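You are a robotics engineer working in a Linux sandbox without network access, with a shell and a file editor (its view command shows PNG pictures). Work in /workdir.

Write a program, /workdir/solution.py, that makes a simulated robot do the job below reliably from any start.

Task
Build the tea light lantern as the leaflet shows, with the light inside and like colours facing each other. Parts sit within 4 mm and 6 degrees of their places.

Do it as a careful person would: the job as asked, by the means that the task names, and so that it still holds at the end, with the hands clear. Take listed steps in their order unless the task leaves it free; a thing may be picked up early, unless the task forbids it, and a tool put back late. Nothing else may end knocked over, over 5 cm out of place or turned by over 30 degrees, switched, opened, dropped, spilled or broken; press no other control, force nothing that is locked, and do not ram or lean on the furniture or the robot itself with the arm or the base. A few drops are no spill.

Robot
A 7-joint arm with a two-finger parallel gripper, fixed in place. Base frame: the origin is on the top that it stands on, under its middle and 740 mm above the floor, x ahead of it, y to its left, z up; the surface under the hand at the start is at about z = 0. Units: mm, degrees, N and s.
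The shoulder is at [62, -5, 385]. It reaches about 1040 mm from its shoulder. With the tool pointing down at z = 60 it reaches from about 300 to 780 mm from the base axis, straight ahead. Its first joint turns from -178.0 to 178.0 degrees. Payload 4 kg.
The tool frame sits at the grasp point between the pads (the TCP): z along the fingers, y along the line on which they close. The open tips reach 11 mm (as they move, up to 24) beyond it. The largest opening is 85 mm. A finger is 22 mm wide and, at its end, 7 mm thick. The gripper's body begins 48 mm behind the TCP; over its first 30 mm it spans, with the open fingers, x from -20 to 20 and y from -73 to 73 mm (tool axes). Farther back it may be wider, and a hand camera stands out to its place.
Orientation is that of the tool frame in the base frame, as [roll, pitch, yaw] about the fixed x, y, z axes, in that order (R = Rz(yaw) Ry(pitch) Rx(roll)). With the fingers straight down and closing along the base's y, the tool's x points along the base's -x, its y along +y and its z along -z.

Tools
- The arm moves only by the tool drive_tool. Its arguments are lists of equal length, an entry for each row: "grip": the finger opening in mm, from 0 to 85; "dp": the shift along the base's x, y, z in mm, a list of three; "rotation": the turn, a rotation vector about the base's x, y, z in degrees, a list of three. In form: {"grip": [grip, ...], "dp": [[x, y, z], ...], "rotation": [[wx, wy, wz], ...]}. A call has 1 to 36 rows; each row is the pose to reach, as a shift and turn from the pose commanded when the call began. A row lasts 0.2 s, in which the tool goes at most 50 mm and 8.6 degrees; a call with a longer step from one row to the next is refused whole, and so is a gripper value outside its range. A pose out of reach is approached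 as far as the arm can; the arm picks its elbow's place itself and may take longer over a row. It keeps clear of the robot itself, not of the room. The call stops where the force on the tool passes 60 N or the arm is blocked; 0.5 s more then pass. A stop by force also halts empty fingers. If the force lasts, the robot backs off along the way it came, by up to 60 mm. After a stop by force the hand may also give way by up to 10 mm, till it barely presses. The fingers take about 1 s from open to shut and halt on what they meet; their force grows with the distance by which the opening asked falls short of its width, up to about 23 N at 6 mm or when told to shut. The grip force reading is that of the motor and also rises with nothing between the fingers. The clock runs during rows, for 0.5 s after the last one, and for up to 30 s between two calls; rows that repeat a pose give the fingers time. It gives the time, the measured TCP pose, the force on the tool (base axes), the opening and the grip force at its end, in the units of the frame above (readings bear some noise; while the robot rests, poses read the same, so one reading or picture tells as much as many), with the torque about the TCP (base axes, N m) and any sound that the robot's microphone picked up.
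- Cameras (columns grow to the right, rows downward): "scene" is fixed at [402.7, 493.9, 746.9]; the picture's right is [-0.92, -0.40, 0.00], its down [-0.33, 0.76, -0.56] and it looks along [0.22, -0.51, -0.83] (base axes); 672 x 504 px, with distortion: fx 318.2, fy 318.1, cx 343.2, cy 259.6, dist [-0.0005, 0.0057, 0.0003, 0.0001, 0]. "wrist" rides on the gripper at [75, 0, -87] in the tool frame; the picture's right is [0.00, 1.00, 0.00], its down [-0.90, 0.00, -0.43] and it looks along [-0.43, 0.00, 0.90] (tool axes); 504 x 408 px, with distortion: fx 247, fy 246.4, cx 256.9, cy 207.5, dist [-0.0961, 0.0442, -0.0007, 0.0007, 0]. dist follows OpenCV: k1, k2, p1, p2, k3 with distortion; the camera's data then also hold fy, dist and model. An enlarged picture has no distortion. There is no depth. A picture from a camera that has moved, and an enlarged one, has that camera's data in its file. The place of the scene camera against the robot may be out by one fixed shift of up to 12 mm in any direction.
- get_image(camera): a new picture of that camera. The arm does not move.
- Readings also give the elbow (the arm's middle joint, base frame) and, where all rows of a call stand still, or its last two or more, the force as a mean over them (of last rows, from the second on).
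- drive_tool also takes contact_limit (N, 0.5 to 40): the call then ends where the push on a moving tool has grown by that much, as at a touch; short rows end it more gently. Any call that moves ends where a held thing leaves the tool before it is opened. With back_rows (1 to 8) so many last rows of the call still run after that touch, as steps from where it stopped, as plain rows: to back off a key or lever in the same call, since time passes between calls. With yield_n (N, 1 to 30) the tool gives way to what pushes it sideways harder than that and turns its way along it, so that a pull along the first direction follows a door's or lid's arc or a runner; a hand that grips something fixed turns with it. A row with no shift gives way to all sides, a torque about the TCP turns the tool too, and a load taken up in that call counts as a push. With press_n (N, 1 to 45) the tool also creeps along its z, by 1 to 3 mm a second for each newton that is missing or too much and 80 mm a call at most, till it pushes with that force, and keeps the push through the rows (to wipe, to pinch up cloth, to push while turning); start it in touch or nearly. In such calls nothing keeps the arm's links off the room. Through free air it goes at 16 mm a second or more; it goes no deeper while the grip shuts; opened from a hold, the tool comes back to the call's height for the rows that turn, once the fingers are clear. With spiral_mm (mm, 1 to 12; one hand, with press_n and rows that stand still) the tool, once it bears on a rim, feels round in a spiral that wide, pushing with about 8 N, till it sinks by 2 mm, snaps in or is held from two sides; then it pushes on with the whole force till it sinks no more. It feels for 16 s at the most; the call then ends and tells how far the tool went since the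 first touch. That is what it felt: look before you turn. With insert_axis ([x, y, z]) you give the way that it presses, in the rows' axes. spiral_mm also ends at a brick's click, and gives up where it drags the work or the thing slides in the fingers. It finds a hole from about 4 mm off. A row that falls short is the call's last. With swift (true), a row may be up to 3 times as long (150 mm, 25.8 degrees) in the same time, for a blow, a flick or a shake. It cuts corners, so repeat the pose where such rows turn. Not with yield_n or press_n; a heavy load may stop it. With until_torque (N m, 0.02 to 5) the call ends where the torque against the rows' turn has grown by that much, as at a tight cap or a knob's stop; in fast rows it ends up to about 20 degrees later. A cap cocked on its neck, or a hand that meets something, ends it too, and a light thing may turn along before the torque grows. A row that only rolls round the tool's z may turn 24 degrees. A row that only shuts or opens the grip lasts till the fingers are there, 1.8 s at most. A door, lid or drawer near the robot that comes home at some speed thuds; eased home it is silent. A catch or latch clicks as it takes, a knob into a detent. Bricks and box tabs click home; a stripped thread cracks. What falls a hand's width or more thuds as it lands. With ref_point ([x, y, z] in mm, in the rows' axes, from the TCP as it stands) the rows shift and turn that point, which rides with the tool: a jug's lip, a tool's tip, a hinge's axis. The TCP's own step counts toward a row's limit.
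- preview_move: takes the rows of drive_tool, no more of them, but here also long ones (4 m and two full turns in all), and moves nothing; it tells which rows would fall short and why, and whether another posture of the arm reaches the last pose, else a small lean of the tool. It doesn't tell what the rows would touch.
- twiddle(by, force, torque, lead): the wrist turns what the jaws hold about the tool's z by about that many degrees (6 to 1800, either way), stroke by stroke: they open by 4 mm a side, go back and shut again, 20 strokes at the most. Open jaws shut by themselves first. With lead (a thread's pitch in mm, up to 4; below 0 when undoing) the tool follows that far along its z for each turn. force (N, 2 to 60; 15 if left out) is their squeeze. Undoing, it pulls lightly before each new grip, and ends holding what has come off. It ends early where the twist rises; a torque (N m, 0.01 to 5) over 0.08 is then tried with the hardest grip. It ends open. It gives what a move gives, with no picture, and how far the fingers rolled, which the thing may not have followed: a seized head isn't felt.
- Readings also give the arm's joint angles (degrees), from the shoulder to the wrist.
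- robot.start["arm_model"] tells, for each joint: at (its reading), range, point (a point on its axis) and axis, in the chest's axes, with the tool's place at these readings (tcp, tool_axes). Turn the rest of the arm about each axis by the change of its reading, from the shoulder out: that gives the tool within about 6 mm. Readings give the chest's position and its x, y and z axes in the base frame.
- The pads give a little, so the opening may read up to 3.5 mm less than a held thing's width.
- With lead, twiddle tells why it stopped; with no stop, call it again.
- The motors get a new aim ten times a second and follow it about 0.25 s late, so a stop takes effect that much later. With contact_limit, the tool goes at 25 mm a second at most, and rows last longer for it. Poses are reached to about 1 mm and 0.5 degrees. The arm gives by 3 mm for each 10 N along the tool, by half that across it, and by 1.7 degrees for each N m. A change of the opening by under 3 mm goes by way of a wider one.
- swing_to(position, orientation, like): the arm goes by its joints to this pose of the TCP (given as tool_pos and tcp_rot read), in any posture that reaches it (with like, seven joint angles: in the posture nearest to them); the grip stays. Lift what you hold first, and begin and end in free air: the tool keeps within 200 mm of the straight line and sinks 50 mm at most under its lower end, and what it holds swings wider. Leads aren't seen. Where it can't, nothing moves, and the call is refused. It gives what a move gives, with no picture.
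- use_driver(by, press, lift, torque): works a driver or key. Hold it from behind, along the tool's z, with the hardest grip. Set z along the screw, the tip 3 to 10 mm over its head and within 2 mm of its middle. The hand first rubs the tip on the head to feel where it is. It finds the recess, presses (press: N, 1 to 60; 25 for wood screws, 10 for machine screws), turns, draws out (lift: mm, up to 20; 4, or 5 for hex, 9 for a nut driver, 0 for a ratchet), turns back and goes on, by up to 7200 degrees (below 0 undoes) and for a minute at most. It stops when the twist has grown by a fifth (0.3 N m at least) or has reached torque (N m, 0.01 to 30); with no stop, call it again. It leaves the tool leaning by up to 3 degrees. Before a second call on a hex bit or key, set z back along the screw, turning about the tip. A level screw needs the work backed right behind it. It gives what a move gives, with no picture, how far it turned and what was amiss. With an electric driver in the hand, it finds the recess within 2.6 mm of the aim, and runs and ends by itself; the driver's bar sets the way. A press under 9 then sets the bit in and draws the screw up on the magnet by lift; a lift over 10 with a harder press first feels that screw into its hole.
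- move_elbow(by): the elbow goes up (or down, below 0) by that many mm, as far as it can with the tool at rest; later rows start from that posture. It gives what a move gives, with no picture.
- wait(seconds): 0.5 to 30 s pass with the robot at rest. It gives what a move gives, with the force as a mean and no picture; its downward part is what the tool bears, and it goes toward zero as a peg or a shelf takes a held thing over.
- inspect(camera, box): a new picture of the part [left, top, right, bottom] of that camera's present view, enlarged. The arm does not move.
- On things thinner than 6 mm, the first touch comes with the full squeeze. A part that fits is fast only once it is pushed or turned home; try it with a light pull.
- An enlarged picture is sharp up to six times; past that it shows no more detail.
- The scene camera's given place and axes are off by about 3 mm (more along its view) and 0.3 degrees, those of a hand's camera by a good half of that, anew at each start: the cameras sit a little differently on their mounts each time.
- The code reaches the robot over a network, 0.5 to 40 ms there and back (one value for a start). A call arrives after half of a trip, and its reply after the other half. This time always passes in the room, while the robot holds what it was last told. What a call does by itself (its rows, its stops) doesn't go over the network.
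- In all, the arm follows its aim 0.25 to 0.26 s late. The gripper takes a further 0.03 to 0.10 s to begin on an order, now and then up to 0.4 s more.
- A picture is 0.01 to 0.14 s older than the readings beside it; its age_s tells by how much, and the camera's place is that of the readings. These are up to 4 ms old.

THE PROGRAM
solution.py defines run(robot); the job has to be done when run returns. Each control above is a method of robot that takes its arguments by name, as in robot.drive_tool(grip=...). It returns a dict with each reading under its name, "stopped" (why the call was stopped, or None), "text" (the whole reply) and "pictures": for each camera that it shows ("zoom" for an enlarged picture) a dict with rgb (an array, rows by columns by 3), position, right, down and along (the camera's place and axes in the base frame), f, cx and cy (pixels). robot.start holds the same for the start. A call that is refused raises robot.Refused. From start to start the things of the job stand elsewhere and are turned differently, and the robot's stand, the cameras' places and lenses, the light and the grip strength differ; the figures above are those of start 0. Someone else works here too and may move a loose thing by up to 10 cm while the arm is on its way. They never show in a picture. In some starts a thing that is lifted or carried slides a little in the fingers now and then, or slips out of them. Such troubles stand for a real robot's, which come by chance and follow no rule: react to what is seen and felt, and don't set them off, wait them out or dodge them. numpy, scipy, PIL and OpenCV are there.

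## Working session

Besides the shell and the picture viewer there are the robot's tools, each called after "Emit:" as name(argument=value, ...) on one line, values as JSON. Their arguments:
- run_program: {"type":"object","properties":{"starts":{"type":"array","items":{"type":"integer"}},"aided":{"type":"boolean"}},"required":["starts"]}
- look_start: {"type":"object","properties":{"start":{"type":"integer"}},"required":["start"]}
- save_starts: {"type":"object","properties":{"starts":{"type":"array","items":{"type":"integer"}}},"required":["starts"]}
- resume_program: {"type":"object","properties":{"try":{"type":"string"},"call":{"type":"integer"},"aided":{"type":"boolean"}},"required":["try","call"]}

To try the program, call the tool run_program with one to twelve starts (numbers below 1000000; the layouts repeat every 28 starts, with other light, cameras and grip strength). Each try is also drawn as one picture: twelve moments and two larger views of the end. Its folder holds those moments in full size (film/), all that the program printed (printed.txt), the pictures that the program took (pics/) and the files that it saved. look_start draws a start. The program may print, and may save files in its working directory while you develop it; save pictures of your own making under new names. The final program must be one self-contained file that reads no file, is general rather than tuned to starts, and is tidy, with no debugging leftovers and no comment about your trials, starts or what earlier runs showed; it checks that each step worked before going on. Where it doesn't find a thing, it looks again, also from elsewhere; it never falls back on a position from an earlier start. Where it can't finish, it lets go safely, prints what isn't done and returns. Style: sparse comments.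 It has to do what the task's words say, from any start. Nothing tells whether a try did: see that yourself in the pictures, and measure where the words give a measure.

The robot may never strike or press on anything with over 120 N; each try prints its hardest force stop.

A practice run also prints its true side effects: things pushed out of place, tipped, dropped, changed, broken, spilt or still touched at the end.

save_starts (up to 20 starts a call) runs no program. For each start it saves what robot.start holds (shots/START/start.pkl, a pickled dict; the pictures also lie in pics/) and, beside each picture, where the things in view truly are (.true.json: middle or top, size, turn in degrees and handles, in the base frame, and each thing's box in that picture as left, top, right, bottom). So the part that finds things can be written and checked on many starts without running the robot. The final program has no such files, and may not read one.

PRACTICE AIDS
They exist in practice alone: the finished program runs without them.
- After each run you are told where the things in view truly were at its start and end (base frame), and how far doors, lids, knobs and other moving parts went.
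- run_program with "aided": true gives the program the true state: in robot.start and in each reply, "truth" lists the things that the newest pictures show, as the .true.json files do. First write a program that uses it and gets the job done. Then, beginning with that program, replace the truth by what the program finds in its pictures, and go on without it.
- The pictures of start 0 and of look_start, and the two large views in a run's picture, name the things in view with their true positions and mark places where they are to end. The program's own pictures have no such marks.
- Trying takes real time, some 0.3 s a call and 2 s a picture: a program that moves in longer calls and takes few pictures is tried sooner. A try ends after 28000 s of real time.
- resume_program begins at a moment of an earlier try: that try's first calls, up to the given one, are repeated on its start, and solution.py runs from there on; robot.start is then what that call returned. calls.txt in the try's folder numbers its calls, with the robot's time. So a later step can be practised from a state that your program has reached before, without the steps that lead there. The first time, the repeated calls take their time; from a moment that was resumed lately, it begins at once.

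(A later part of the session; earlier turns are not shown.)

```bash
cd /workdir; ls; cat mk.sh; wc -l src/*.py; cat src/a_base.py src/b_arm.py src/b_shapes.py
```

```text
all.txt
data
dev.py
dimfit.py
final.py
lib0.py
lib1.py
lib2.py
mk.sh
mont.py
pics
runs
shots
show.py
solution.py
src
src_v1
start0
t1.py
t10.py
t11.py
t12.py
t13.py
t14.py
t15.py
t16.py
t17.py
t18.py
t19.py
t2.py
t3.py
t3h.py
t4.py
t5.py
t6.py
t7.py
t8.py
t9.py
t_ba.py
t_geo.py
t_null.py
t_null2.py
tab.py
tools.py
v
cd /workdir; cat src/a_base.py src/b_arm.py src/b_shapes.py src/c_vision.py src/d_find.py src/e_job.py > final.py
if [ "$1" = final ]; then cp final.py solution.py; else cat final.py src/z_debug.py > solution.py; fi
python -c "import solution" && wc -l solution.py
  107 src/a_base.py
  215 src/b_arm.py
  144 src/b_shapes.py
  192 src/c_vision.py
  104 src/d_find.py
  632 src/e_job.py
  117 src/exp1.py
   53 src/exp2.py
   60 src/z_debug.py
 1624 total
"""Builds the tea light lantern: light, four posts, red panels, blue panels, roof.

Poses are 4x4 matrices in the base frame (mm, degrees). The kit frame has its origin under the
plinth's middle, x towards the rack of posts and y away from the leaflet.
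"""
import functools
import itertools
from dataclasses import dataclass, field

import cv2
import numpy as np
from numpy.linalg import inv, norm
from scipy.interpolate import CubicSpline
from scipy.spatial.transform import Rotation

# ---------------------------------------------------------------- poses

FLIP = np.diag([1.0, -1.0, -1.0, 1.0])


def pose(p=(0, 0, 0), yaw=0, tilt=(0, 0)):
    return nudge(np.r_[p, 0, 0, yaw]) @ nudge(np.r_[0, 0, 0, tilt, 0])


def nudge(d):
    """Pose(s) from a shift and a rotation vector."""
    d = np.asarray(d, float)
    T = np.tile(np.eye(4), d.shape[:-1] + (1, 1))
    T[..., :3, :3] = Rotation.from_rotvec(np.radians(d[..., 3:])).as_matrix()
    T[..., :3, 3] = d[..., :3]
    return T


def rotvec(R):
    return Rotation.from_matrix(R[:3, :3]).as_rotvec(degrees=True)


def apply(T, P):
    return np.asarray(P, float) @ T[:3, :3].T + T[:3, 3]


def shifted(T, d):
    T = T.copy()
    T[:3, 3] += d
    return T


def raised(T, dz):
    return shifted(T, (0, 0, dz))


def unit(v):
    return v / (norm(v, axis=-1, keepdims=True) + 1e-9)


def wrap(angle):
    return (angle + 180) % 360 - 180


def lean(T):
    return np.degrees(np.arccos(np.clip(T[2, 2], -1, 1)))


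def heading(T):
    """Yaw of a pose that is a turn about the vertical followed by a tilt."""
    return np.degrees(np.arctan2(T[1, 0] - T[0, 1], T[0, 0] + T[1, 1]))


def apart(A, B, point=(0, 0, 0)):
    """Distance at a point and angle between two poses."""
    return norm(apply(A, point) - apply(B, point)), norm(rotvec(inv(A) @ B))


def rigid(A):
    u, _, vt = np.linalg.svd(A)
    return u @ vt


def grown(box, margin):
    return np.add(box, (-margin, margin) * 3)


def box_points(boxes, pitch):
    """Points on the faces of boxes given as (x0, x1, y0, y1, z0, z1)."""
    points = []
    for b in boxes:
        lo, hi = np.array(b[::2], float), np.array(b[1::2], float)
        axes = [np.linspace(a, c, 2 + int((c - a) / pitch)) for a, c in zip(lo, hi)]
        grid = np.stack(np.meshgrid(*axes), -1).reshape(-1, 3)
        points.append(grid[((grid == lo) | (grid == hi)).any(1)])
    return np.vstack(points)


def clearance(points, solids):
    """Least distance from points to solids, each a (pose, box); negative inside."""
    least = np.inf
    for T, b in solids:
        Q = (points - T[:3, 3]) @ T[:3, :3]
        out = np.maximum(np.array(b[::2]) - Q, Q - np.array(b[1::2]))
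        least = min(least, (norm(np.maximum(out, 0), axis=1) + np.minimum(out.max(1), 0)).min())
    return least


class Failure(Exception):
    pass


# ---------------------------------------------------------------- the robot

SHOULDER = np.array([60.0, 0.0, 385.0])
UPPER_ARM, FOREARM, HAND = 420.8, 314.3, 309.5
STAND = [(np.eye(4), b) for b in ((-95, 130, -135, 225, 0, 102), (10, 110, -50, 50, 0, 440),
                                  (-105, -15, 120, 210, 0, 900))]


def finger_reach(gap):
    """How far the finger tips stand out beyond the TCP."""
    return 24 - 57.15 * (0.996 - np.sqrt(1 - (gap / 114.3 - 0.088) ** 2))


def finger_boxes(gap):
    tip, half = finger_reach(gap), gap / 2
    one = [(-11, 11, half, half + 7.5, tip - 38, tip), (-12, 12, half + 5, half + 14, tip - 42, tip - 14),
           (-19, 19, half + 2, half + 30, -55, tip - 40)]
    return one + [(a, b, -d, -c, e, f) for a, b, c, d, e, f in one]


@functools.cache
def hand_points(gap, pitch=17):
    near = finger_boxes(gap) + [(-20, 20, -73, 73, -78, -48), (50, 100, -22, 22, -120, -72),
                                (-70, -35, -22, 22, -130, -75), (-38, 38, -60, 60, -100, -78)]
    far = [(-42, 42, -42, 42, -350, -100), (30, 90, -50, 50, -200, -135)]
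    return np.vstack([box_points(near, pitch), box_points(far, 2 * pitch)])


def bearing(T):
    """Direction of the wrist, seen from the shoulder."""
    wrist = T[:3, 3] - HAND * T[:3, 2] - SHOULDER
    return np.degrees(np.arctan2(wrist[1], wrist[0]))


def top_elbow(T):
    """Wrist and highest elbow for a tool pose, from the shoulder; None if out of reach."""
    wrist = T[:3, 3] - HAND * T[:3, 2] - SHOULDER
    d = norm(wrist)
    if not 252 < d < 727 or np.hypot(*wrist[:2]) < 150:
        return None
    along = wrist / d
    up = np.array([0, 0, 1.0]) - along * along[2]
    a = (d * d + UPPER_ARM ** 2 - FOREARM ** 2) / (2 * d)
    return wrist, along * a + up / norm(up) * np.sqrt(UPPER_ARM ** 2 - a * a)


def elbow_off(T, elbow):
    links = top_elbow(T)
    return np.zeros(3) if links is None else SHOULDER + links[1] - elbow


def strain(T):
    """Cost of a tool pose for the arm: 0 at ease, infinite beyond its joints' ranges."""
    links = top_elbow(T)
    if links is None or T[2, 2] > -0.2:
        return np.inf
    wrist, elbow = links
    x, y, z = (wrist - elbow) / FOREARM
    c, s = wrist[:2] / np.hypot(*wrist[:2])
    R = np.array([(c * z, s * z, -c * x - s * y), (-s, c, 0), (x, y, z)]) @ T[:3, :3]
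    droop, bend = np.degrees([np.arcsin(R[0, 2]), np.arccos(min(R[2, 2], 1))])
    twist = abs(wrap(180 - heading(R)) + np.degrees(np.arctan2(R[1, 2], max(R[0, 2], 0.2))))
    if bend > 110 or twist > 160 or droop < -10:  # bent backwards, the wrist would flip over
        return np.inf
    d = norm(wrist)
    return (0.7 * max(0, d - 700) + 0.5 * max(0, 280 - d) + max(0, bend - 95) + 0.8 * max(0, 10 - droop)
            + 0.3 * max(0, twist - 110) + 0.01 * twist)


def to_coords(T, near=None):
    """Position, yaw and tilt of a tool pose; yaw is unwrapped about `near` or the arm's bearing."""
    near = bearing(T) if near is None else near
    yaw = near + wrap(heading(T @ FLIP) - near)
    return np.r_[T[:3, 3], yaw, rotvec(pose(yaw=-yaw) @ T @ FLIP)[:2]]


def from_coords(q):
    return pose(q[:3], q[3], q[4:]) @ FLIP


def steps(waypoints, step=40, turn=8):
    """Tool poses along straight legs between waypoints in coordinates."""
    poses = []
    for a, b in zip(waypoints, waypoints[1:]):
        n = int(np.ceil(max(norm(b[:3] - a[:3]) / step, norm(b[3:] - a[3:]) / turn) - 1e-6))
        poses += [from_coords(a + (b - a) * (i + 1) / n) for i in range(n)]
    return poses


def find_route(start, goal, points, solids, margin, least_rise=0):
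    """The lowest way up, across and down that is in reach and keeps `points` clear of the solids."""
    def lifted(q, z):
        while z > q[2] and strain(from_coords(np.r_[q[:2], z, q[3:]])) == np.inf:
            z -= 15
        return np.r_[q[:2], max(z, q[2]), q[3:]]

    middle = (start[:2] + goal[:2]) / 2 - SHOULDER[:2]
    easy = SHOULDER[:2] + middle * 450 / norm(middle)
    low = max(min(start[2], goal[2]), start[2] + least_rise if least_rise else 0)
    for z in low + np.arange(0, 301, 30):
        a, b = lifted(start, z), lifted(goal, z)
        stops = [[]] + [[np.r_[xy, z, start[3:]], np.r_[xy, z, goal[3:]]] for xy in (goal[:2], start[:2], easy)]
        for via in stops:
            across = [from_coords(a)] + steps([a] + via + [b], 18, 8)
            if any(strain(T) == np.inf for T in across[1:]):
                continue
            if all(clearance(np.vstack([apply(T, points) for T in across[k::4]]), solids) > margin
                   for k in range(min(4, len(across)))):
                return [start, a] + via + [b, goal]
    return None


class Arm:
    def __init__(self, robot):
        self.robot = robot
        self.read(robot.start)
        self.aim = self.T.copy()
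        self.opening = 85.0
        self.yaw = bearing(self.T) + robot.start["joint angles"][6]

    def read(self, reply):
        self.reply = reply
        self.T = np.eye(4)
        self.T[:3, :3] = Rotation.from_euler("xyz", reply["tcp_rot"], degrees=True).as_matrix()
        self.T[:3, 3] = reply["tool_pos"]
        self.gap = reply["finger_gap"]

    def coords(self):
        return to_coords(self.aim, self.yaw)

    def drive(self, poses, **options):
        """Runs through the poses; False if the arm was stopped or fell short."""
        for first in range(0, len(poses), 36):
            rows, begin = poses[first:first + 36], self.aim
            self.read(self.robot.drive_tool(
                grip=[float(self.opening)] * len(rows),
                dp=[(T[:3, 3] - begin[:3, 3]).tolist() for T in rows],
                rotation=[rotvec(T[:3, :3] @ begin[:3, :3].T).tolist() for T in rows], **options))
            short = "out of reach" in self.reply["text"] and norm(self.T[:3, 3] - rows[-1][:3, 3]) > 6
            done = not (self.reply["stopped"] or short)
            if not done:
                miss = [norm(T[:3, 3] - self.T[:3, 3]) + norm(rotvec(inv(T) @ self.T)) for T in rows]
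                rows = rows[:int(np.argmin(miss)) + 1]
            for T in rows:
                self.yaw = to_coords(T, self.yaw)[3]
            self.aim = rows[-1].copy()
            if not done:
                way = self.aim[:3, 3] - begin[:3, 3]
                if "row's line" in (self.reply["stopped"] or "") and norm(way) > 0:
                    self.aim[:3, 3] += way * ((self.T[:3, 3] - self.aim[:3, 3]) @ way) / (way @ way)
                else:
                    self.aim = self.T.copy()
                return False
        return True

    def follow(self, waypoints, step=40, **options):
        poses = steps(waypoints, step) or [self.aim]
        return self.drive(poses + poses[-1:], **options)

    def line(self, T, step=40, **options):
        return self.follow([self.coords(), to_coords(T, self.yaw)], step, **options)

    def slide(self, d, step=30, **options):
        return self.line(shifted(self.aim, d), step, **options)

    def servo(self, T, tolerance, point=(0, 0, 0), **options):
        """Corrects the aim until `point`, given in the tool frame, reads where T would put it."""
        for _ in range(7):
            at = apply(self.T, point)
            shift, turn = apply(T, point) - at, rotvec(T[:3, :3] @ self.T[:3, :3].T)
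            if norm(shift[:2]) < tolerance and abs(shift[2]) < 1.5 and norm(turn) < 0.5:
                break
            gain = 1 if norm(shift) > 3 else 0.6
            move = nudge(np.r_[at + gain * shift, turn * (norm(turn) > 0.25)]) @ pose(-at)
            if not self.line(move @ self.aim, 12, **options):
                return False
        return True

    def grip(self, opening):
        self.opening = opening
        self.drive([self.aim] * 2)

    def foresee(self, joints, T):
        """The joint angles and the elbow after a short move to T, by the least change of the joints."""
        model = self.robot.start["arm_model"]
        for _ in range(3):
            M, points, axes = pose(self.robot.start["chest position"]), [], []
            for point, axis, turn in zip(model["point"], unit(np.array(model["axis"])), joints - model["at"]):
                points.append(apply(M, point))
                axes.append(M[:3, :3] @ axis)
                M = M @ nudge(np.r_[point, turn * axis]) @ pose(-np.array(point))
            tcp, R = apply(M, model["tcp"]), M[:3, :3] @ np.transpose(model["tool_axes"])
            jacobian = np.c_[np.radians(np.cross(axes, tcp - points)), axes].T
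            joints = joints + np.linalg.pinv(jacobian) @ np.r_[T[:3, 3] - tcp, rotvec(T[:3, :3] @ R.T)]
        return joints, points[3]

    def lift_elbow(self):
        """Turning the hand swings the elbow out sideways, where it could meet the room."""
        off = elbow_off(self.T, self.reply["elbow"])
        if norm(off) > 70 and off[2] > 3:
            self.read(self.robot.move_elbow(by=float(off[2] + 10)))

    def travel(self, waypoints):
        """Follows a route, with halts to keep the elbow up; False if the arm was stopped."""
        self.lift_elbow()
        piece, joints = [], np.array(self.reply["joint angles"])
        for T in steps(waypoints) or [self.aim]:
            piece.append(T)
            joints, elbow = self.foresee(joints, T)
            if norm(elbow_off(T, elbow)) > 95 and len(piece) > 1:
                if not self.drive(piece):
                    return False
                self.lift_elbow()
                piece, joints = [], np.array(self.reply["joint angles"])
        return self.drive(piece + [T])

# ---------------------------------------------------------------- the parts

WHITE, GOLD, RED, BLUE, DARK, HIDDEN = range(6)


def edge(a, b, one, two, tone, count=None):
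    """Samples along an edge: point, direction, the normals of its two faces, tone and weight."""
    count = count or int(np.clip(norm(b - a) / 4, 3, 10))
    points = a + (b - a) * ((np.arange(count) + 1) / (count + 1))[:, None]
    weight = 0.3 if count == 1 else 1.5 / count ** 0.7
    return np.c_[points, np.tile(np.r_[unit(b - a), one, two, tone, weight], (count, 1))]


def sides(outline):
    ahead = np.roll(outline, -1, 0)
    return ahead, unit(np.c_[(ahead - outline)[:, ::-1] * (1, -1), np.zeros(len(outline))])


def rim(outline, z, tone, up=1):
    """The level edges of an outline, which runs anticlockwise round a body, clockwise round a hole."""
    count = 1 if len(outline) > 20 else None
    return np.vstack([edge(np.r_[a, z], np.r_[b, z], (0, 0, up), n, tone, count)
                      for a, b, n in zip(outline, *sides(outline))])


def prism(outline, z0, z1, tone):
    normals = sides(outline)[1]
    rails = [edge(np.r_[a, z0], np.r_[a, z1], m, n, tone)
             for a, m, n in zip(outline, np.roll(normals, 1, 0), normals) if np.cross(m, n)[2] > 0]
    return np.vstack(rails + [rim(outline, z0, tone, -1), rim(outline, z1, tone)])


def lathe(radii, heights, count, tone, weight):
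    """Samples of a smooth round surface; they have no direction."""
    z = np.linspace(heights[0], heights[-1], 2 * count + 1)[1::2]
    ring, rows = circle(1), []
    for r, slope, level in zip(*(CubicSpline(heights, radii)(z, order) for order in (0, 1)), z):
        n = unit(np.c_[ring, np.full(48, -slope)])
        rows.append(np.c_[ring * r, np.full(48, level), 0 * n, n, n, np.tile([tone, weight], (48, 1))])
    return np.vstack(rows)


def circle(radius, count=48):
    angles = np.arange(count) * 2 * np.pi / count
    return radius * np.c_[np.cos(angles), np.sin(angles)]


def oblong(a, b=None):
    return np.array([[1, -1], [1, 1], [-1, 1], [-1, -1]]) * np.array([a, b or a], float)


def block(a, z0, z1):
    return -a, a, -a, a, z0, z1


def patch(points, normal, area):
    """Samples of a coloured surface: point and normal, which is as long as the sample's area."""
    return np.c_[points, np.broadcast_to(np.multiply(normal, area / len(points)), np.shape(points))]


def turned(rows, yaws):
    """Copies of edge or surface samples, turned about z."""
    n = min(rows.shape[1], 12)
    return np.vstack([np.c_[apply(pose(yaw=yaw), rows[:, :n].reshape(-1, 3)).reshape(-1, n), rows[:, n:]]
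                      for yaw in yaws])


def lattice(x, y, z):
    return np.stack(np.meshgrid(x, y, z), -1).reshape(-1, 3)


@dataclass(eq=False)
class Shape:
    bounds: tuple
    hull: list  # boxes round it
    boxes: list  # boxes within it
    rows: np.ndarray  # edge samples
    tone: int = GOLD
    skin: np.ndarray = None  # surface samples of that tone

    def middle(self):
        return np.array([0, 0, sum(self.bounds[4:]) / 2])

    def corners(self, margin=0, below=0):
        return box_points([grown(self.bounds, margin) - (0, 0, 0, 0, below, 0)], 500)


def plinth_shape():
    edges = [rim(oblong(58), 32, WHITE), rim(circle(25), 38, GOLD), rim(circle(19.8)[::-1], 38, GOLD)]
    edges += [rim(oblong(6.25)[::-1] + c, 32, WHITE) for c in oblong(SPACING)]
    return Shape(block(67, 0, 38), [block(25, 0, 38), block(58, 0, 32), block(67, 0, 21)], [block(57.5, 8, 31.8)], np.vstack(edges))


def light_shape():
    flame = (2.5, 3.9, 4.1, 3.4, 2.45, 1.3, 0.5), (20, 23, 26, 30, 33, 36, 38)
    edges = [rim(circle(19), 2.2, WHITE, -1), rim(circle(19), 18, WHITE), lathe((19, 19), (4, 16), 2, WHITE, 0.2),
             lathe(*flame, 16, GOLD, 0.1)]
    skin = lathe(*flame, 8, GOLD, 1)[::6]
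    return Shape(block(19, 0, 38), [block(19, 0, 18), block(4, 0, 38)], [block(13, 0, 18), block(2.2, 18, 32)],
                 np.vstack(edges), GOLD, patch(skin[:, :3], skin[:, 6:9], 330))


def post_shape():
    outline = np.array([(-9, -9), (9, -9), (9, -3.1), (4.5, -3.1), (4.5, 3.1), (9, 3.1), (9, 9), (3.1, 9),
                        (3.1, 4.5), (-3.1, 4.5), (-3.1, 9), (-9, 9)])
    boxes = [(-9, 4.5, -9, 4.5, 0, 100), (3.1, 9, 3.1, 9, 0, 100), (-9, 9, -9, -3.1, 0, 100),
             (-9, -3.1, -9, 9, 0, 100), block(6, -14, 0)]
    side = patch(lattice(9, (-7, 0, 7), np.linspace(2, 98, 11)), (1, 0, 0), 1800)
    skin = np.vstack([side, patch(lattice((0, 7), 7, 100), (0, 0, 1), 70)])
    tenon = prism(oblong(6), -13.5, 0, GOLD)
    edges = [prism(outline, 0, 100, GOLD), tenon[tenon[:, 5] > 0.5], rim(oblong(4), -17, GOLD, -1)]
    return Shape(block(9, -17, 100), [block(9, -17, 100)], boxes, np.vstack(edges), GOLD, turned(skin, QUARTERS))


def panel_shape(tone):
    edges = prism(oblong(36.5, 2.5), 5, 99, tone)
    edges[abs(edges[:, 4]) > 0.5, 13] *= 2.5  # seen edge-on, only the short edges place it
    t = np.linspace(0.3, 2 * np.pi - 0.3, 41)
    drop = np.c_[26.3 * np.sin(t) * np.sin(t / 2) ** 0.93, 0 * t + 2.5, 52.8 + 34.2 * np.cos(t)]
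    face, centre = np.array([0, 1.0, 0]), np.array([0, 2.5, 46])
    paint = np.vstack([edge(a, b, face, unit(np.cross(unit(b - a), face) - 3 * face), tone, 1)
                       for a, b in zip(drop, drop[1:])])
    paint[:, 13] = 1.5
    skin = [patch(centre + k * (drop[::2] - centre), face, area) for k, area in ((0.9, 800), (0.68, 650), (0.35, 500))]
    skin += [patch(lattice(36.5, 0, np.linspace(8, 96, 9)), (1, 0, 0), 470),
             patch(lattice((5, 19, 33), 0, 99), (0, 0, 1), 180)]
    box = (-37, 37, -2.5, 2.5, 0, 99)
    return Shape(box, [box], [(-36.5, 36.5, -2.5, 2.5, 5, 99)], np.vstack([edges, turned(paint, (0, 180))]),
                 tone, turned(np.vstack(skin), (0, 180)))


def roof_shape():
    boxes = [block(*step[:3]) for step in STEPS] + [block(10, 28, 48)]
    skin = [patch(lattice(a - inset, np.linspace(6 - a, a - 12, 6), z), (0, 0, 1), 12 * (a - 6))
            for a, _, z, _ in STEPS[1::2] for inset in (2, 9)]
    return Shape(block(58, 0, 50), boxes + [block(33, 0, 9)], boxes,
                 np.vstack([rim(oblong(a), z, tone) for a, _, z, tone in STEPS]), GOLD, turned(np.vstack(skin), QUARTERS))


PLINTH_TOP, SPACING, QUARTERS = 32, 42, (0, 90, 180, 270)
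STEPS = [(58 - 12 * k, 8.6 + 5 * k, 13.6 + 5 * k, (WHITE, GOLD)[k % 2]) for k in range(4)]
PLINTH, LIGHT, POST, ROOF = plinth_shape(), light_shape(), post_shape(), roof_shape()
PANELS = {tone: panel_shape(tone) for tone in (RED, BLUE)}
```

```bash
cd /workdir; cat src/c_vision.py src/d_find.py
```

```text
# ---------------------------------------------------------------- seeing

TRUST = np.array([0.4, 0.4, 0.8, 0.7])


def ramp(x, zero, one):
    return np.clip((x - zero) / (one - zero), 0, 1)


def tones(rgb):
    """How white, gold, red, blue and dark each pixel is, from 0 to 1."""
    r, g, b = cv2.split(rgb + 5)
    warm, ruddy = (r - b) / (r + b), (r - g) / (r + g)
    white = ramp(np.log(b), 3.3, 5.4) * ramp(abs(warm - 0.03), 0.3, 0.08)
    gold = ramp(warm, 0.15, 0.55) * ramp(ruddy, 0.45, 0.3)
    dark = ramp(np.log(r), 5.2, 4.0) * ramp(abs(warm), 0.3, 0.12)
    return np.dstack([white, gold, ramp(ruddy, 0.18, 0.45), ramp(-warm, 0.06, 0.3), dark])


def sample(image, uv):
    flat = uv.reshape(len(uv), -1, 2).astype(np.float32)
    found = cv2.remap(image, flat, None, cv2.INTER_LINEAR, borderMode=cv2.BORDER_REPLICATE)
    return found.reshape(uv.shape[:-1] + image.shape[2:])


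def blocked(eye, points, solids):
    """Which points lie behind one of the solids."""
    hidden = np.zeros(len(points), bool)
    for T, b in solids:
        origin = (eye - T[:3, 3]) @ T[:3, :3]
        ray = (points - eye) @ T[:3, :3] + 1e-9
        lo, hi = (np.array(b[::2]) - origin) / ray, (np.array(b[1::2]) - origin) / ray
        enter, leave = np.minimum(lo, hi).max(1), np.maximum(lo, hi).min(1)
        hidden |= (enter < leave) & (enter < 1) & (leave > 0)
    return hidden


class View:
    """A picture, its camera (corrected by `mount`) and the solids that may hide things in it."""

    def __init__(self, picture, mount=np.zeros(6), screens=()):
        self.lens, self.screens = picture, list(screens)
        self.given = pose(picture["position"])
        self.given[:3, :3] = rigid(np.array([picture[k] for k in ("right", "down", "along")]).T)
        self.T = self.given @ nudge(mount)
        self.rgb = cv2.GaussianBlur(picture["rgb"].astype(np.float32), (0, 0), 0.7)
        self.tones = tones(self.rgb)
        self.size = np.array(self.rgb.shape[1::-1])

    def project(self, P, T=None):
        T, lens = self.T if T is None else T, self.lens
        Q = (P - T[:3, 3]) @ T[:3, :3]
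        x, y = np.moveaxis(Q[..., :2] / np.maximum(Q[..., 2:], 1), -1, 0)
        if lens.get("dist") is not None:
            k1, k2, p1, p2, k3 = lens["dist"]
            r = np.minimum(x * x + y * y, 3)
            s = 1 + r * (k1 + r * (k2 + r * k3))
            x, y = x * s + 2 * p1 * x * y + p2 * (r + 2 * x * x), y * s + 2 * p2 * x * y + p1 * (r + 2 * y * y)
        return np.stack([lens["cx"] + lens["f"] * x, lens["cy"] + lens.get("fy", lens["f"]) * y], -1)

    def inside(self, uv, border=3):
        return ((uv > border) & (uv < self.size - 1 - border)).all(-1)

    def scale(self, P):
        """Pixels per millimetre at a point."""
        return self.lens["f"] / max((P - self.T[:3, 3]) @ self.T[:3, 2], 20)

    def shows(self, P):
        return self.inside(self.project(P)) & ~blocked(self.T[:3, 3], P, self.screens)

    def edges(self, shape, T, others=()):
        """The shape's samples that can be seen at a pose: rows, outward steps and which are outline."""
        eye = apply(inv(T), self.T[:3, 3])
        P, along, one, two = (shape.rows[:, k:k + 3] for k in (0, 3, 6, 9))
        sight = unit(eye - P)
        a, b = (one * sight).sum(1), (two * sight).sum(1)
        smooth = ~along.any(1)
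        along = np.where(smooth[:, None], np.cross(one, sight), along)
        across = unit(np.cross(along, sight))
        across *= np.sign((across * (one + two)).sum(1, keepdims=True))
        painted = (one * two).sum(1) < -0.5
        seen = np.where(smooth, abs(a) < 0.08, np.where(painted, a > 0.3, np.maximum(a, b) > 0.04))
        seen &= abs((along * sight).sum(1)) < 0.999
        seen &= ~blocked(eye, P + 0.6 * sight + 0.3 * (one + two), [(np.eye(4), box) for box in shape.boxes])
        seen &= self.shows(apply(T, P)) & ~blocked(self.T[:3, 3], apply(T, P + sight), others)
        outline = smooth | (np.minimum(a, b) < 0.04)
        return shape.rows[seen], across[seen], outline[seen]

    def profiles(self, P, outward, tone, outline, offsets):
        """Evidence for an edge at pixel offsets across each sample, and the plain gradient there."""
        uv = self.project(P)
        normal = unit(self.project(P + 0.1 * outward) - uv)
        at = uv[:, None] + offsets[:, None] * normal[:, None]
        side = normal[:, None, ::-1] * (1.2, -1.2)
        near, far = (sum(sample(self.rgb, at + k * normal[:, None] + j * side) for j in (-1, 0, 1)) / 3
                     for k in (-0.8, 0.8))
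        gradient = norm(far - near, axis=-1)
        strength = gradient / (gradient + 5 + 0.03 * (near + far).sum(-1))
        inner, outer = (sample(self.tones, at + k * normal[:, None])[np.arange(len(P)), :, tone] for k in (-2.5, 2.5))
        trust = TRUST[tone][:, None]
        agreement = np.where(outline[:, None], 1 - trust + trust * np.clip(3 * (inner - outer), -1, 1), 0.7).clip(0.05)
        return uv, normal, strength * agreement, gradient


def rough_scores(view, shape, guess, poses, others):
    """How well the colours inside and outside a shape's outline agree with each pose."""
    rows, outward, outline = view.edges(shape, guess, others)
    rows, outward = rows[outline], outward[outline]
    if len(rows) < 6:
        return np.zeros(len(poses))
    scores = 0
    for depth in (0.9, 2.2):
        for sign in (1, -1):
            P = (rows[:, :3] - sign * depth * outward) @ poses[:, :3, :3].transpose(0, 2, 1) + poses[:, None, :3, 3]
            found = sample(view.tones, view.project(P))[:, np.arange(len(rows)), rows[:, 12].astype(int)]
            scores = scores + sign * found @ rows[:, 13]
    return scores / rows[:, 13].sum()


def refine(views, shape, guess, pivot, sigma, d, others=(), reaches=(2.5, 1.5, 0.8, 0.4, 0.3)):
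    """Moves a shape's edges onto those of the pictures, from the change d of `guess` about `pivot`.

    With twelve values in sigma and d, the last six change the camera's mount.
    Returns the change, the mean evidence along the edges, the share of the outline found and the edges' weight.
    """
    def placed(d):
        return pivot @ nudge(d[:6]) @ inv(pivot) @ guess

    def camera(view, d):
        return view.given @ nudge(d[6:]) if len(d) > 6 else view.T

    def misses(d, matches):
        T = placed(d)
        return np.concatenate([((view.project(apply(T, P), camera(view, d)) - uv) * normal).sum(1) / noise
                               for view, P, uv, normal, noise in matches])

    for reach in reaches + (0,):
        T, matches, weights, marks = placed(d), [], [], []
        for view in views:
            view.T = camera(view, d)
            rows, outward, outline = view.edges(shape, T, others)
            if not len(rows):
                continue
            P = apply(T, rows[:, :3])
            scale = view.scale(P.mean(0))
            span = max(reach * scale, 2) + 1
            offsets = np.linspace(-span, span, 2 * int(min(2 * span, 24)) + 1)
            uv, normal, evidence, gradient = view.profiles(
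                P, outward @ T[:3, :3].T, rows[:, 12].astype(int), outline, offsets)
            before, here, after = gradient[:, :-2], gradient[:, 1:-1], gradient[:, 2:]
            merit = evidence[:, 1:-1] * (1 - 0.4 * (offsets[1:-1] / span) ** 2) * (here >= np.maximum(before, after))
            pick = np.arange(len(P)), merit.argmax(1)
            vertex = (before - after)[pick] / np.minimum(2 * (before - 2 * here + after)[pick], -1e-6)
            offset = offsets[1:-1][pick[1]] + np.clip(vertex, -1, 1) * (offsets[1] - offsets[0])
            noise = 0.35 + 0.08 * scale
            matches.append((view, rows[:, :3], uv + offset[:, None] * normal, normal, noise))
            weights.append(rows[:, 13] * ramp(merit[pick], 0.08, 0.45))
            marks.append(np.c_[merit[pick] / (1 + (offset / noise / 2.5) ** 4), rows[:, 13], outline])
        if not matches:
            return d, 0, 0, 0
        if not reach:
            merit, weight, outline = np.vstack(marks).T
            found = weight * outline @ ramp(merit, 0.1, 0.25) / max(weight @ outline, 2)
            return d, weight @ merit / max(weight.sum(), 2), found, weight.sum()
        r = misses(d, matches)
        J = np.stack([(misses(d + 0.01 * e, matches) - r) / 0.01 for e in np.eye(len(d))], 1)
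        step = np.zeros(len(d))
        for width in max(1, 3 * reach) * np.array([3, 2, 1, 1, 1]):
            w = np.concatenate(weights) / (1 + ((r + J @ step) / width) ** 2) ** 2
            step = -np.linalg.solve(J.T * w @ J + np.diag(sigma ** -2.0), J.T * w @ r + d / sigma ** 2)
        d = d + step


def locate(views, shape, guess, sigma, pivot=None, others=(), tries=5):
    """The pose near `guess` that fits the pictures best, and the share of its outline that is there."""
    pivot, sigma = guess if pivot is None else pivot, np.array(sigma, float)
    dice = np.random.default_rng(0)
    draws = dice.normal(size=(3000, 6)) * dice.uniform(0.1, 1.3, (3000, 1))
    poses = pivot @ nudge(draws * sigma) @ inv(pivot) @ guess
    scores = sum(rough_scores(view, shape, guess, poses, others) for view in views) / len(views)
    scores -= 0.01 * (draws ** 2).sum(1)
    corners = np.c_[shape.corners(), np.ones(8)].T
    starts = [np.zeros(6)]
    for _ in range(tries - 1):
        best = scores.argmax()
        starts.append(draws[best] * sigma)
        scores[norm((poses - poses[best]) @ corners, axis=1).max(1) < 3] = -9
    fits = [refine(views, shape, guess, pivot, sigma, d, others) for d in starts]
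    d, _, found, _ = max(fits, key=lambda fit: fit[1] - 0.002 * norm(fit[0] / sigma) ** 2)
    return pivot @ nudge(d) @ inv(pivot) @ guess, found



def marks(points, z, tone, weight):
    return [(x, y, z, tone, weight / len(points)) for x, y in points]


def square_ring(half):
    return np.vstack([oblong(half), circle(half, 4)])


POST_SLOTS = [(125 + 53 * k, 30) for k in range(4)]
PANEL_SLOTS = [(-125 - 50 * k, 35) for k in range(4)]
KIT_MARKS = np.array(
    marks(np.vstack([circle(35, 8), circle(49, 4), circle(7, 4)]), 32, WHITE, 1)
    + marks(circle(22, 8), 32, GOLD, 0.4) + marks(square_ring(82), 8, DARK, 0.7)
    + marks([(u, v) for u in range(-100, 301, 50) for v in (-140, -90)], 8, DARK, 0.7)
    + marks([(u, v) for u in range(-200, 201, 100) for v in (-180, 135)], 8, DARK, -0.4)
    + marks(POST_SLOTS, 80, GOLD, 0.3) + marks(PANEL_SLOTS, 80, DARK, -0.2))
LIGHT_MARKS = np.array(marks(circle(12, 12), 22, WHITE, 1) + marks(circle(30, 12), 22, WHITE, -1)
                       + marks(circle(30, 12), 22, HIDDEN, -0.6) + marks([(0, 0)], 32, GOLD, 0.25))
ROOF_MARKS = np.array([row for a, _, z, tone in STEPS for row in
                       marks(square_ring(a - 6), z, tone, 0.4) + marks(square_ring(a - 6), z, WHITE + GOLD - tone, -0.2)])


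def scan(view, pattern, centre, half, step, yaws, count):
    """The likeliest level poses round `centre` for a pattern of marks (x, y, z, tone, weight)."""
    n, pad = int(2 * half / step) + 1, int(norm(pattern[:, :2], axis=1).max() / step) + 1
    axis = (np.arange(n + 2 * pad) - pad) * step - half
    x, y = np.meshgrid(centre[0] + axis, centre[1] + axis)
    maps = {}
    for z in set(pattern[:, 2]):
        P = np.dstack([x, y, np.full(x.shape, z)])
        seen = view.shows(P.reshape(-1, 3)).reshape(*x.shape, 1)
        layers = np.dstack([sample(view.tones, view.project(P)) * seen, ~seen])
        maps[z] = cv2.split(cv2.GaussianBlur(layers, (0, 0), 0.7))
    scores = np.zeros((len(yaws), n, n), np.float32)
    for score, yaw in zip(scores, yaws):
        cells = np.round(apply(pose(yaw=yaw), pattern[:, :3]) / step).astype(int) + pad
        for (i, j, _), (z, tone, weight) in zip(cells, pattern[:, 2:].tolist()):
            score += weight * maps[z][int(tone)][j:j + n, i:i + n]
    best, turn, found = scores.max(0), scores.argmax(0), []
    x, y = x[pad:-pad, pad:-pad], y[pad:-pad, pad:-pad]
    for _ in range(count):
        at = np.unravel_index(best.argmax(), best.shape)
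        found.append((float(best[at]), pose((x[at], y[at], 0), yaws[turn[at]])))
        best[np.hypot(x - x[at], y - y[at]) < 30] = -9
    return found


def clues(view, tone, lookalikes):
    """Odds, for each pixel, that it shows a tone that none of the known lookalikes accounts for."""
    r, g, b = cv2.split(view.rgb + 5)
    brass = ramp((g - b) / (g + b), 0.2, 0.29) * ramp((r - g) / (r + g), 0.4, 0.3)
    odds = (brass if tone == GOLD else view.tones[..., tone]) - 0.2
    known = np.zeros(odds.shape, np.uint8)
    for T, box in lookalikes:
        uv = view.project(apply(T, box_points([grown(box, 2.5)], 30)))
        cv2.fillConvexPoly(known, cv2.convexHull(uv.clip(-5000, 5000).astype(np.int32)), 1)
    return np.where(known, np.minimum(odds, 0), odds)


def match_skin(views, shape, spot, half, lookalikes):
    """The pose round a spot, however tilted, whose coloured surface covers the most clues, and how much."""
    maps = [np.pad(clues(view, shape.tone, lookalikes), 1) for view in views]

    def odds(P):
        return [sample(image, view.project(P) + 1) for view, image in zip(views, maps)]

    def gains(poses):
        P, normals = (shape.skin[:, k:k + 3] @ poses[:, :3, :3].transpose(0, 2, 1) for k in (0, 3))
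        P += poses[:, None, :3, 3]
        areas = [(normals * unit(view.T[:3, 3] - P)).sum(-1).clip(0) for view in views]
        shares = (np.array(odds(P)) * areas).sum(2) / norm(shape.skin[:, 3:], axis=1).sum()
        return (shares.mean(0) + shares.min(0)) / 2 + 0.005 * P[..., 2].min(1).clip(None, 0)

    dice, across = np.random.default_rng(0), np.arange(-half, half + 1, 4)
    cells = lattice(spot[0] + across, spot[1] + across, np.arange(2, 200, 4))
    votes = sum(odds(cells.reshape(10 * len(across), -1, 3))).clip(0).ravel() ** 6 + 1e-9
    cells = cells[dice.choice(len(cells), 6000, p=votes / votes.sum())]
    poses = nudge(np.c_[cells, Rotation.random(len(cells), 1).as_rotvec(degrees=True)])
    poses = poses @ nudge(np.c_[-dice.choice(shape.skin[:, :3], len(cells)), 0 * cells])
    centre = pose(shape.skin[:, :3].mean(0))
    size = norm(shape.skin[:, :3] - centre[:3, 3], axis=1).max()
    gain = gains(poses)
    for keep, spread in zip(np.geomspace(80, 5, 20).astype(int), np.geomspace(0.3, 0.03, 20)):
        d = dice.normal(size=(keep, 30, 6)) * dice.uniform(0, spread, (keep, 30, 1)) * np.repeat((size, 100), 3)
        d[:, 0] = 0
        poses = poses[np.argsort(-gain)[:keep], None] @ centre @ nudge(d.reshape(-1, 6)).reshape(keep, 30, 4, 4) @ inv(centre)
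        gain = gains(poses.reshape(-1, 4, 4)).reshape(keep, 30)
        poses, gain = poses[np.arange(keep), gain.argmax(1)], gain.max(1)
    return poses[gain.argmax()], gain.max()


def best_variant(views, shape, guess, variants, sigma, others):
    """Of several poses that cover the same clues, the one whose edges fit best, and the share found."""
    fits = []
    for T in guess @ variants:
        pivot = T @ pose(shape.skin[:, :3].mean(0))
        d, evidence, found, weight = refine(views, shape, T, pivot, sigma, np.zeros(6), others,
                                            (5, 4, 3, 2, 1.5, 1, 0.5, 0.3))
        T = pivot @ nudge(d) @ inv(pivot) @ T
        sunk = max(0, -2 - clearance(apply(T, box_points(shape.boxes, 8)), others)) * (lean(T) > 10)
        fits.append(((evidence - 0.2) * weight - 3 * sunk, T, found))
    return max(fits, key=lambda fit: fit[0])[1:]
```

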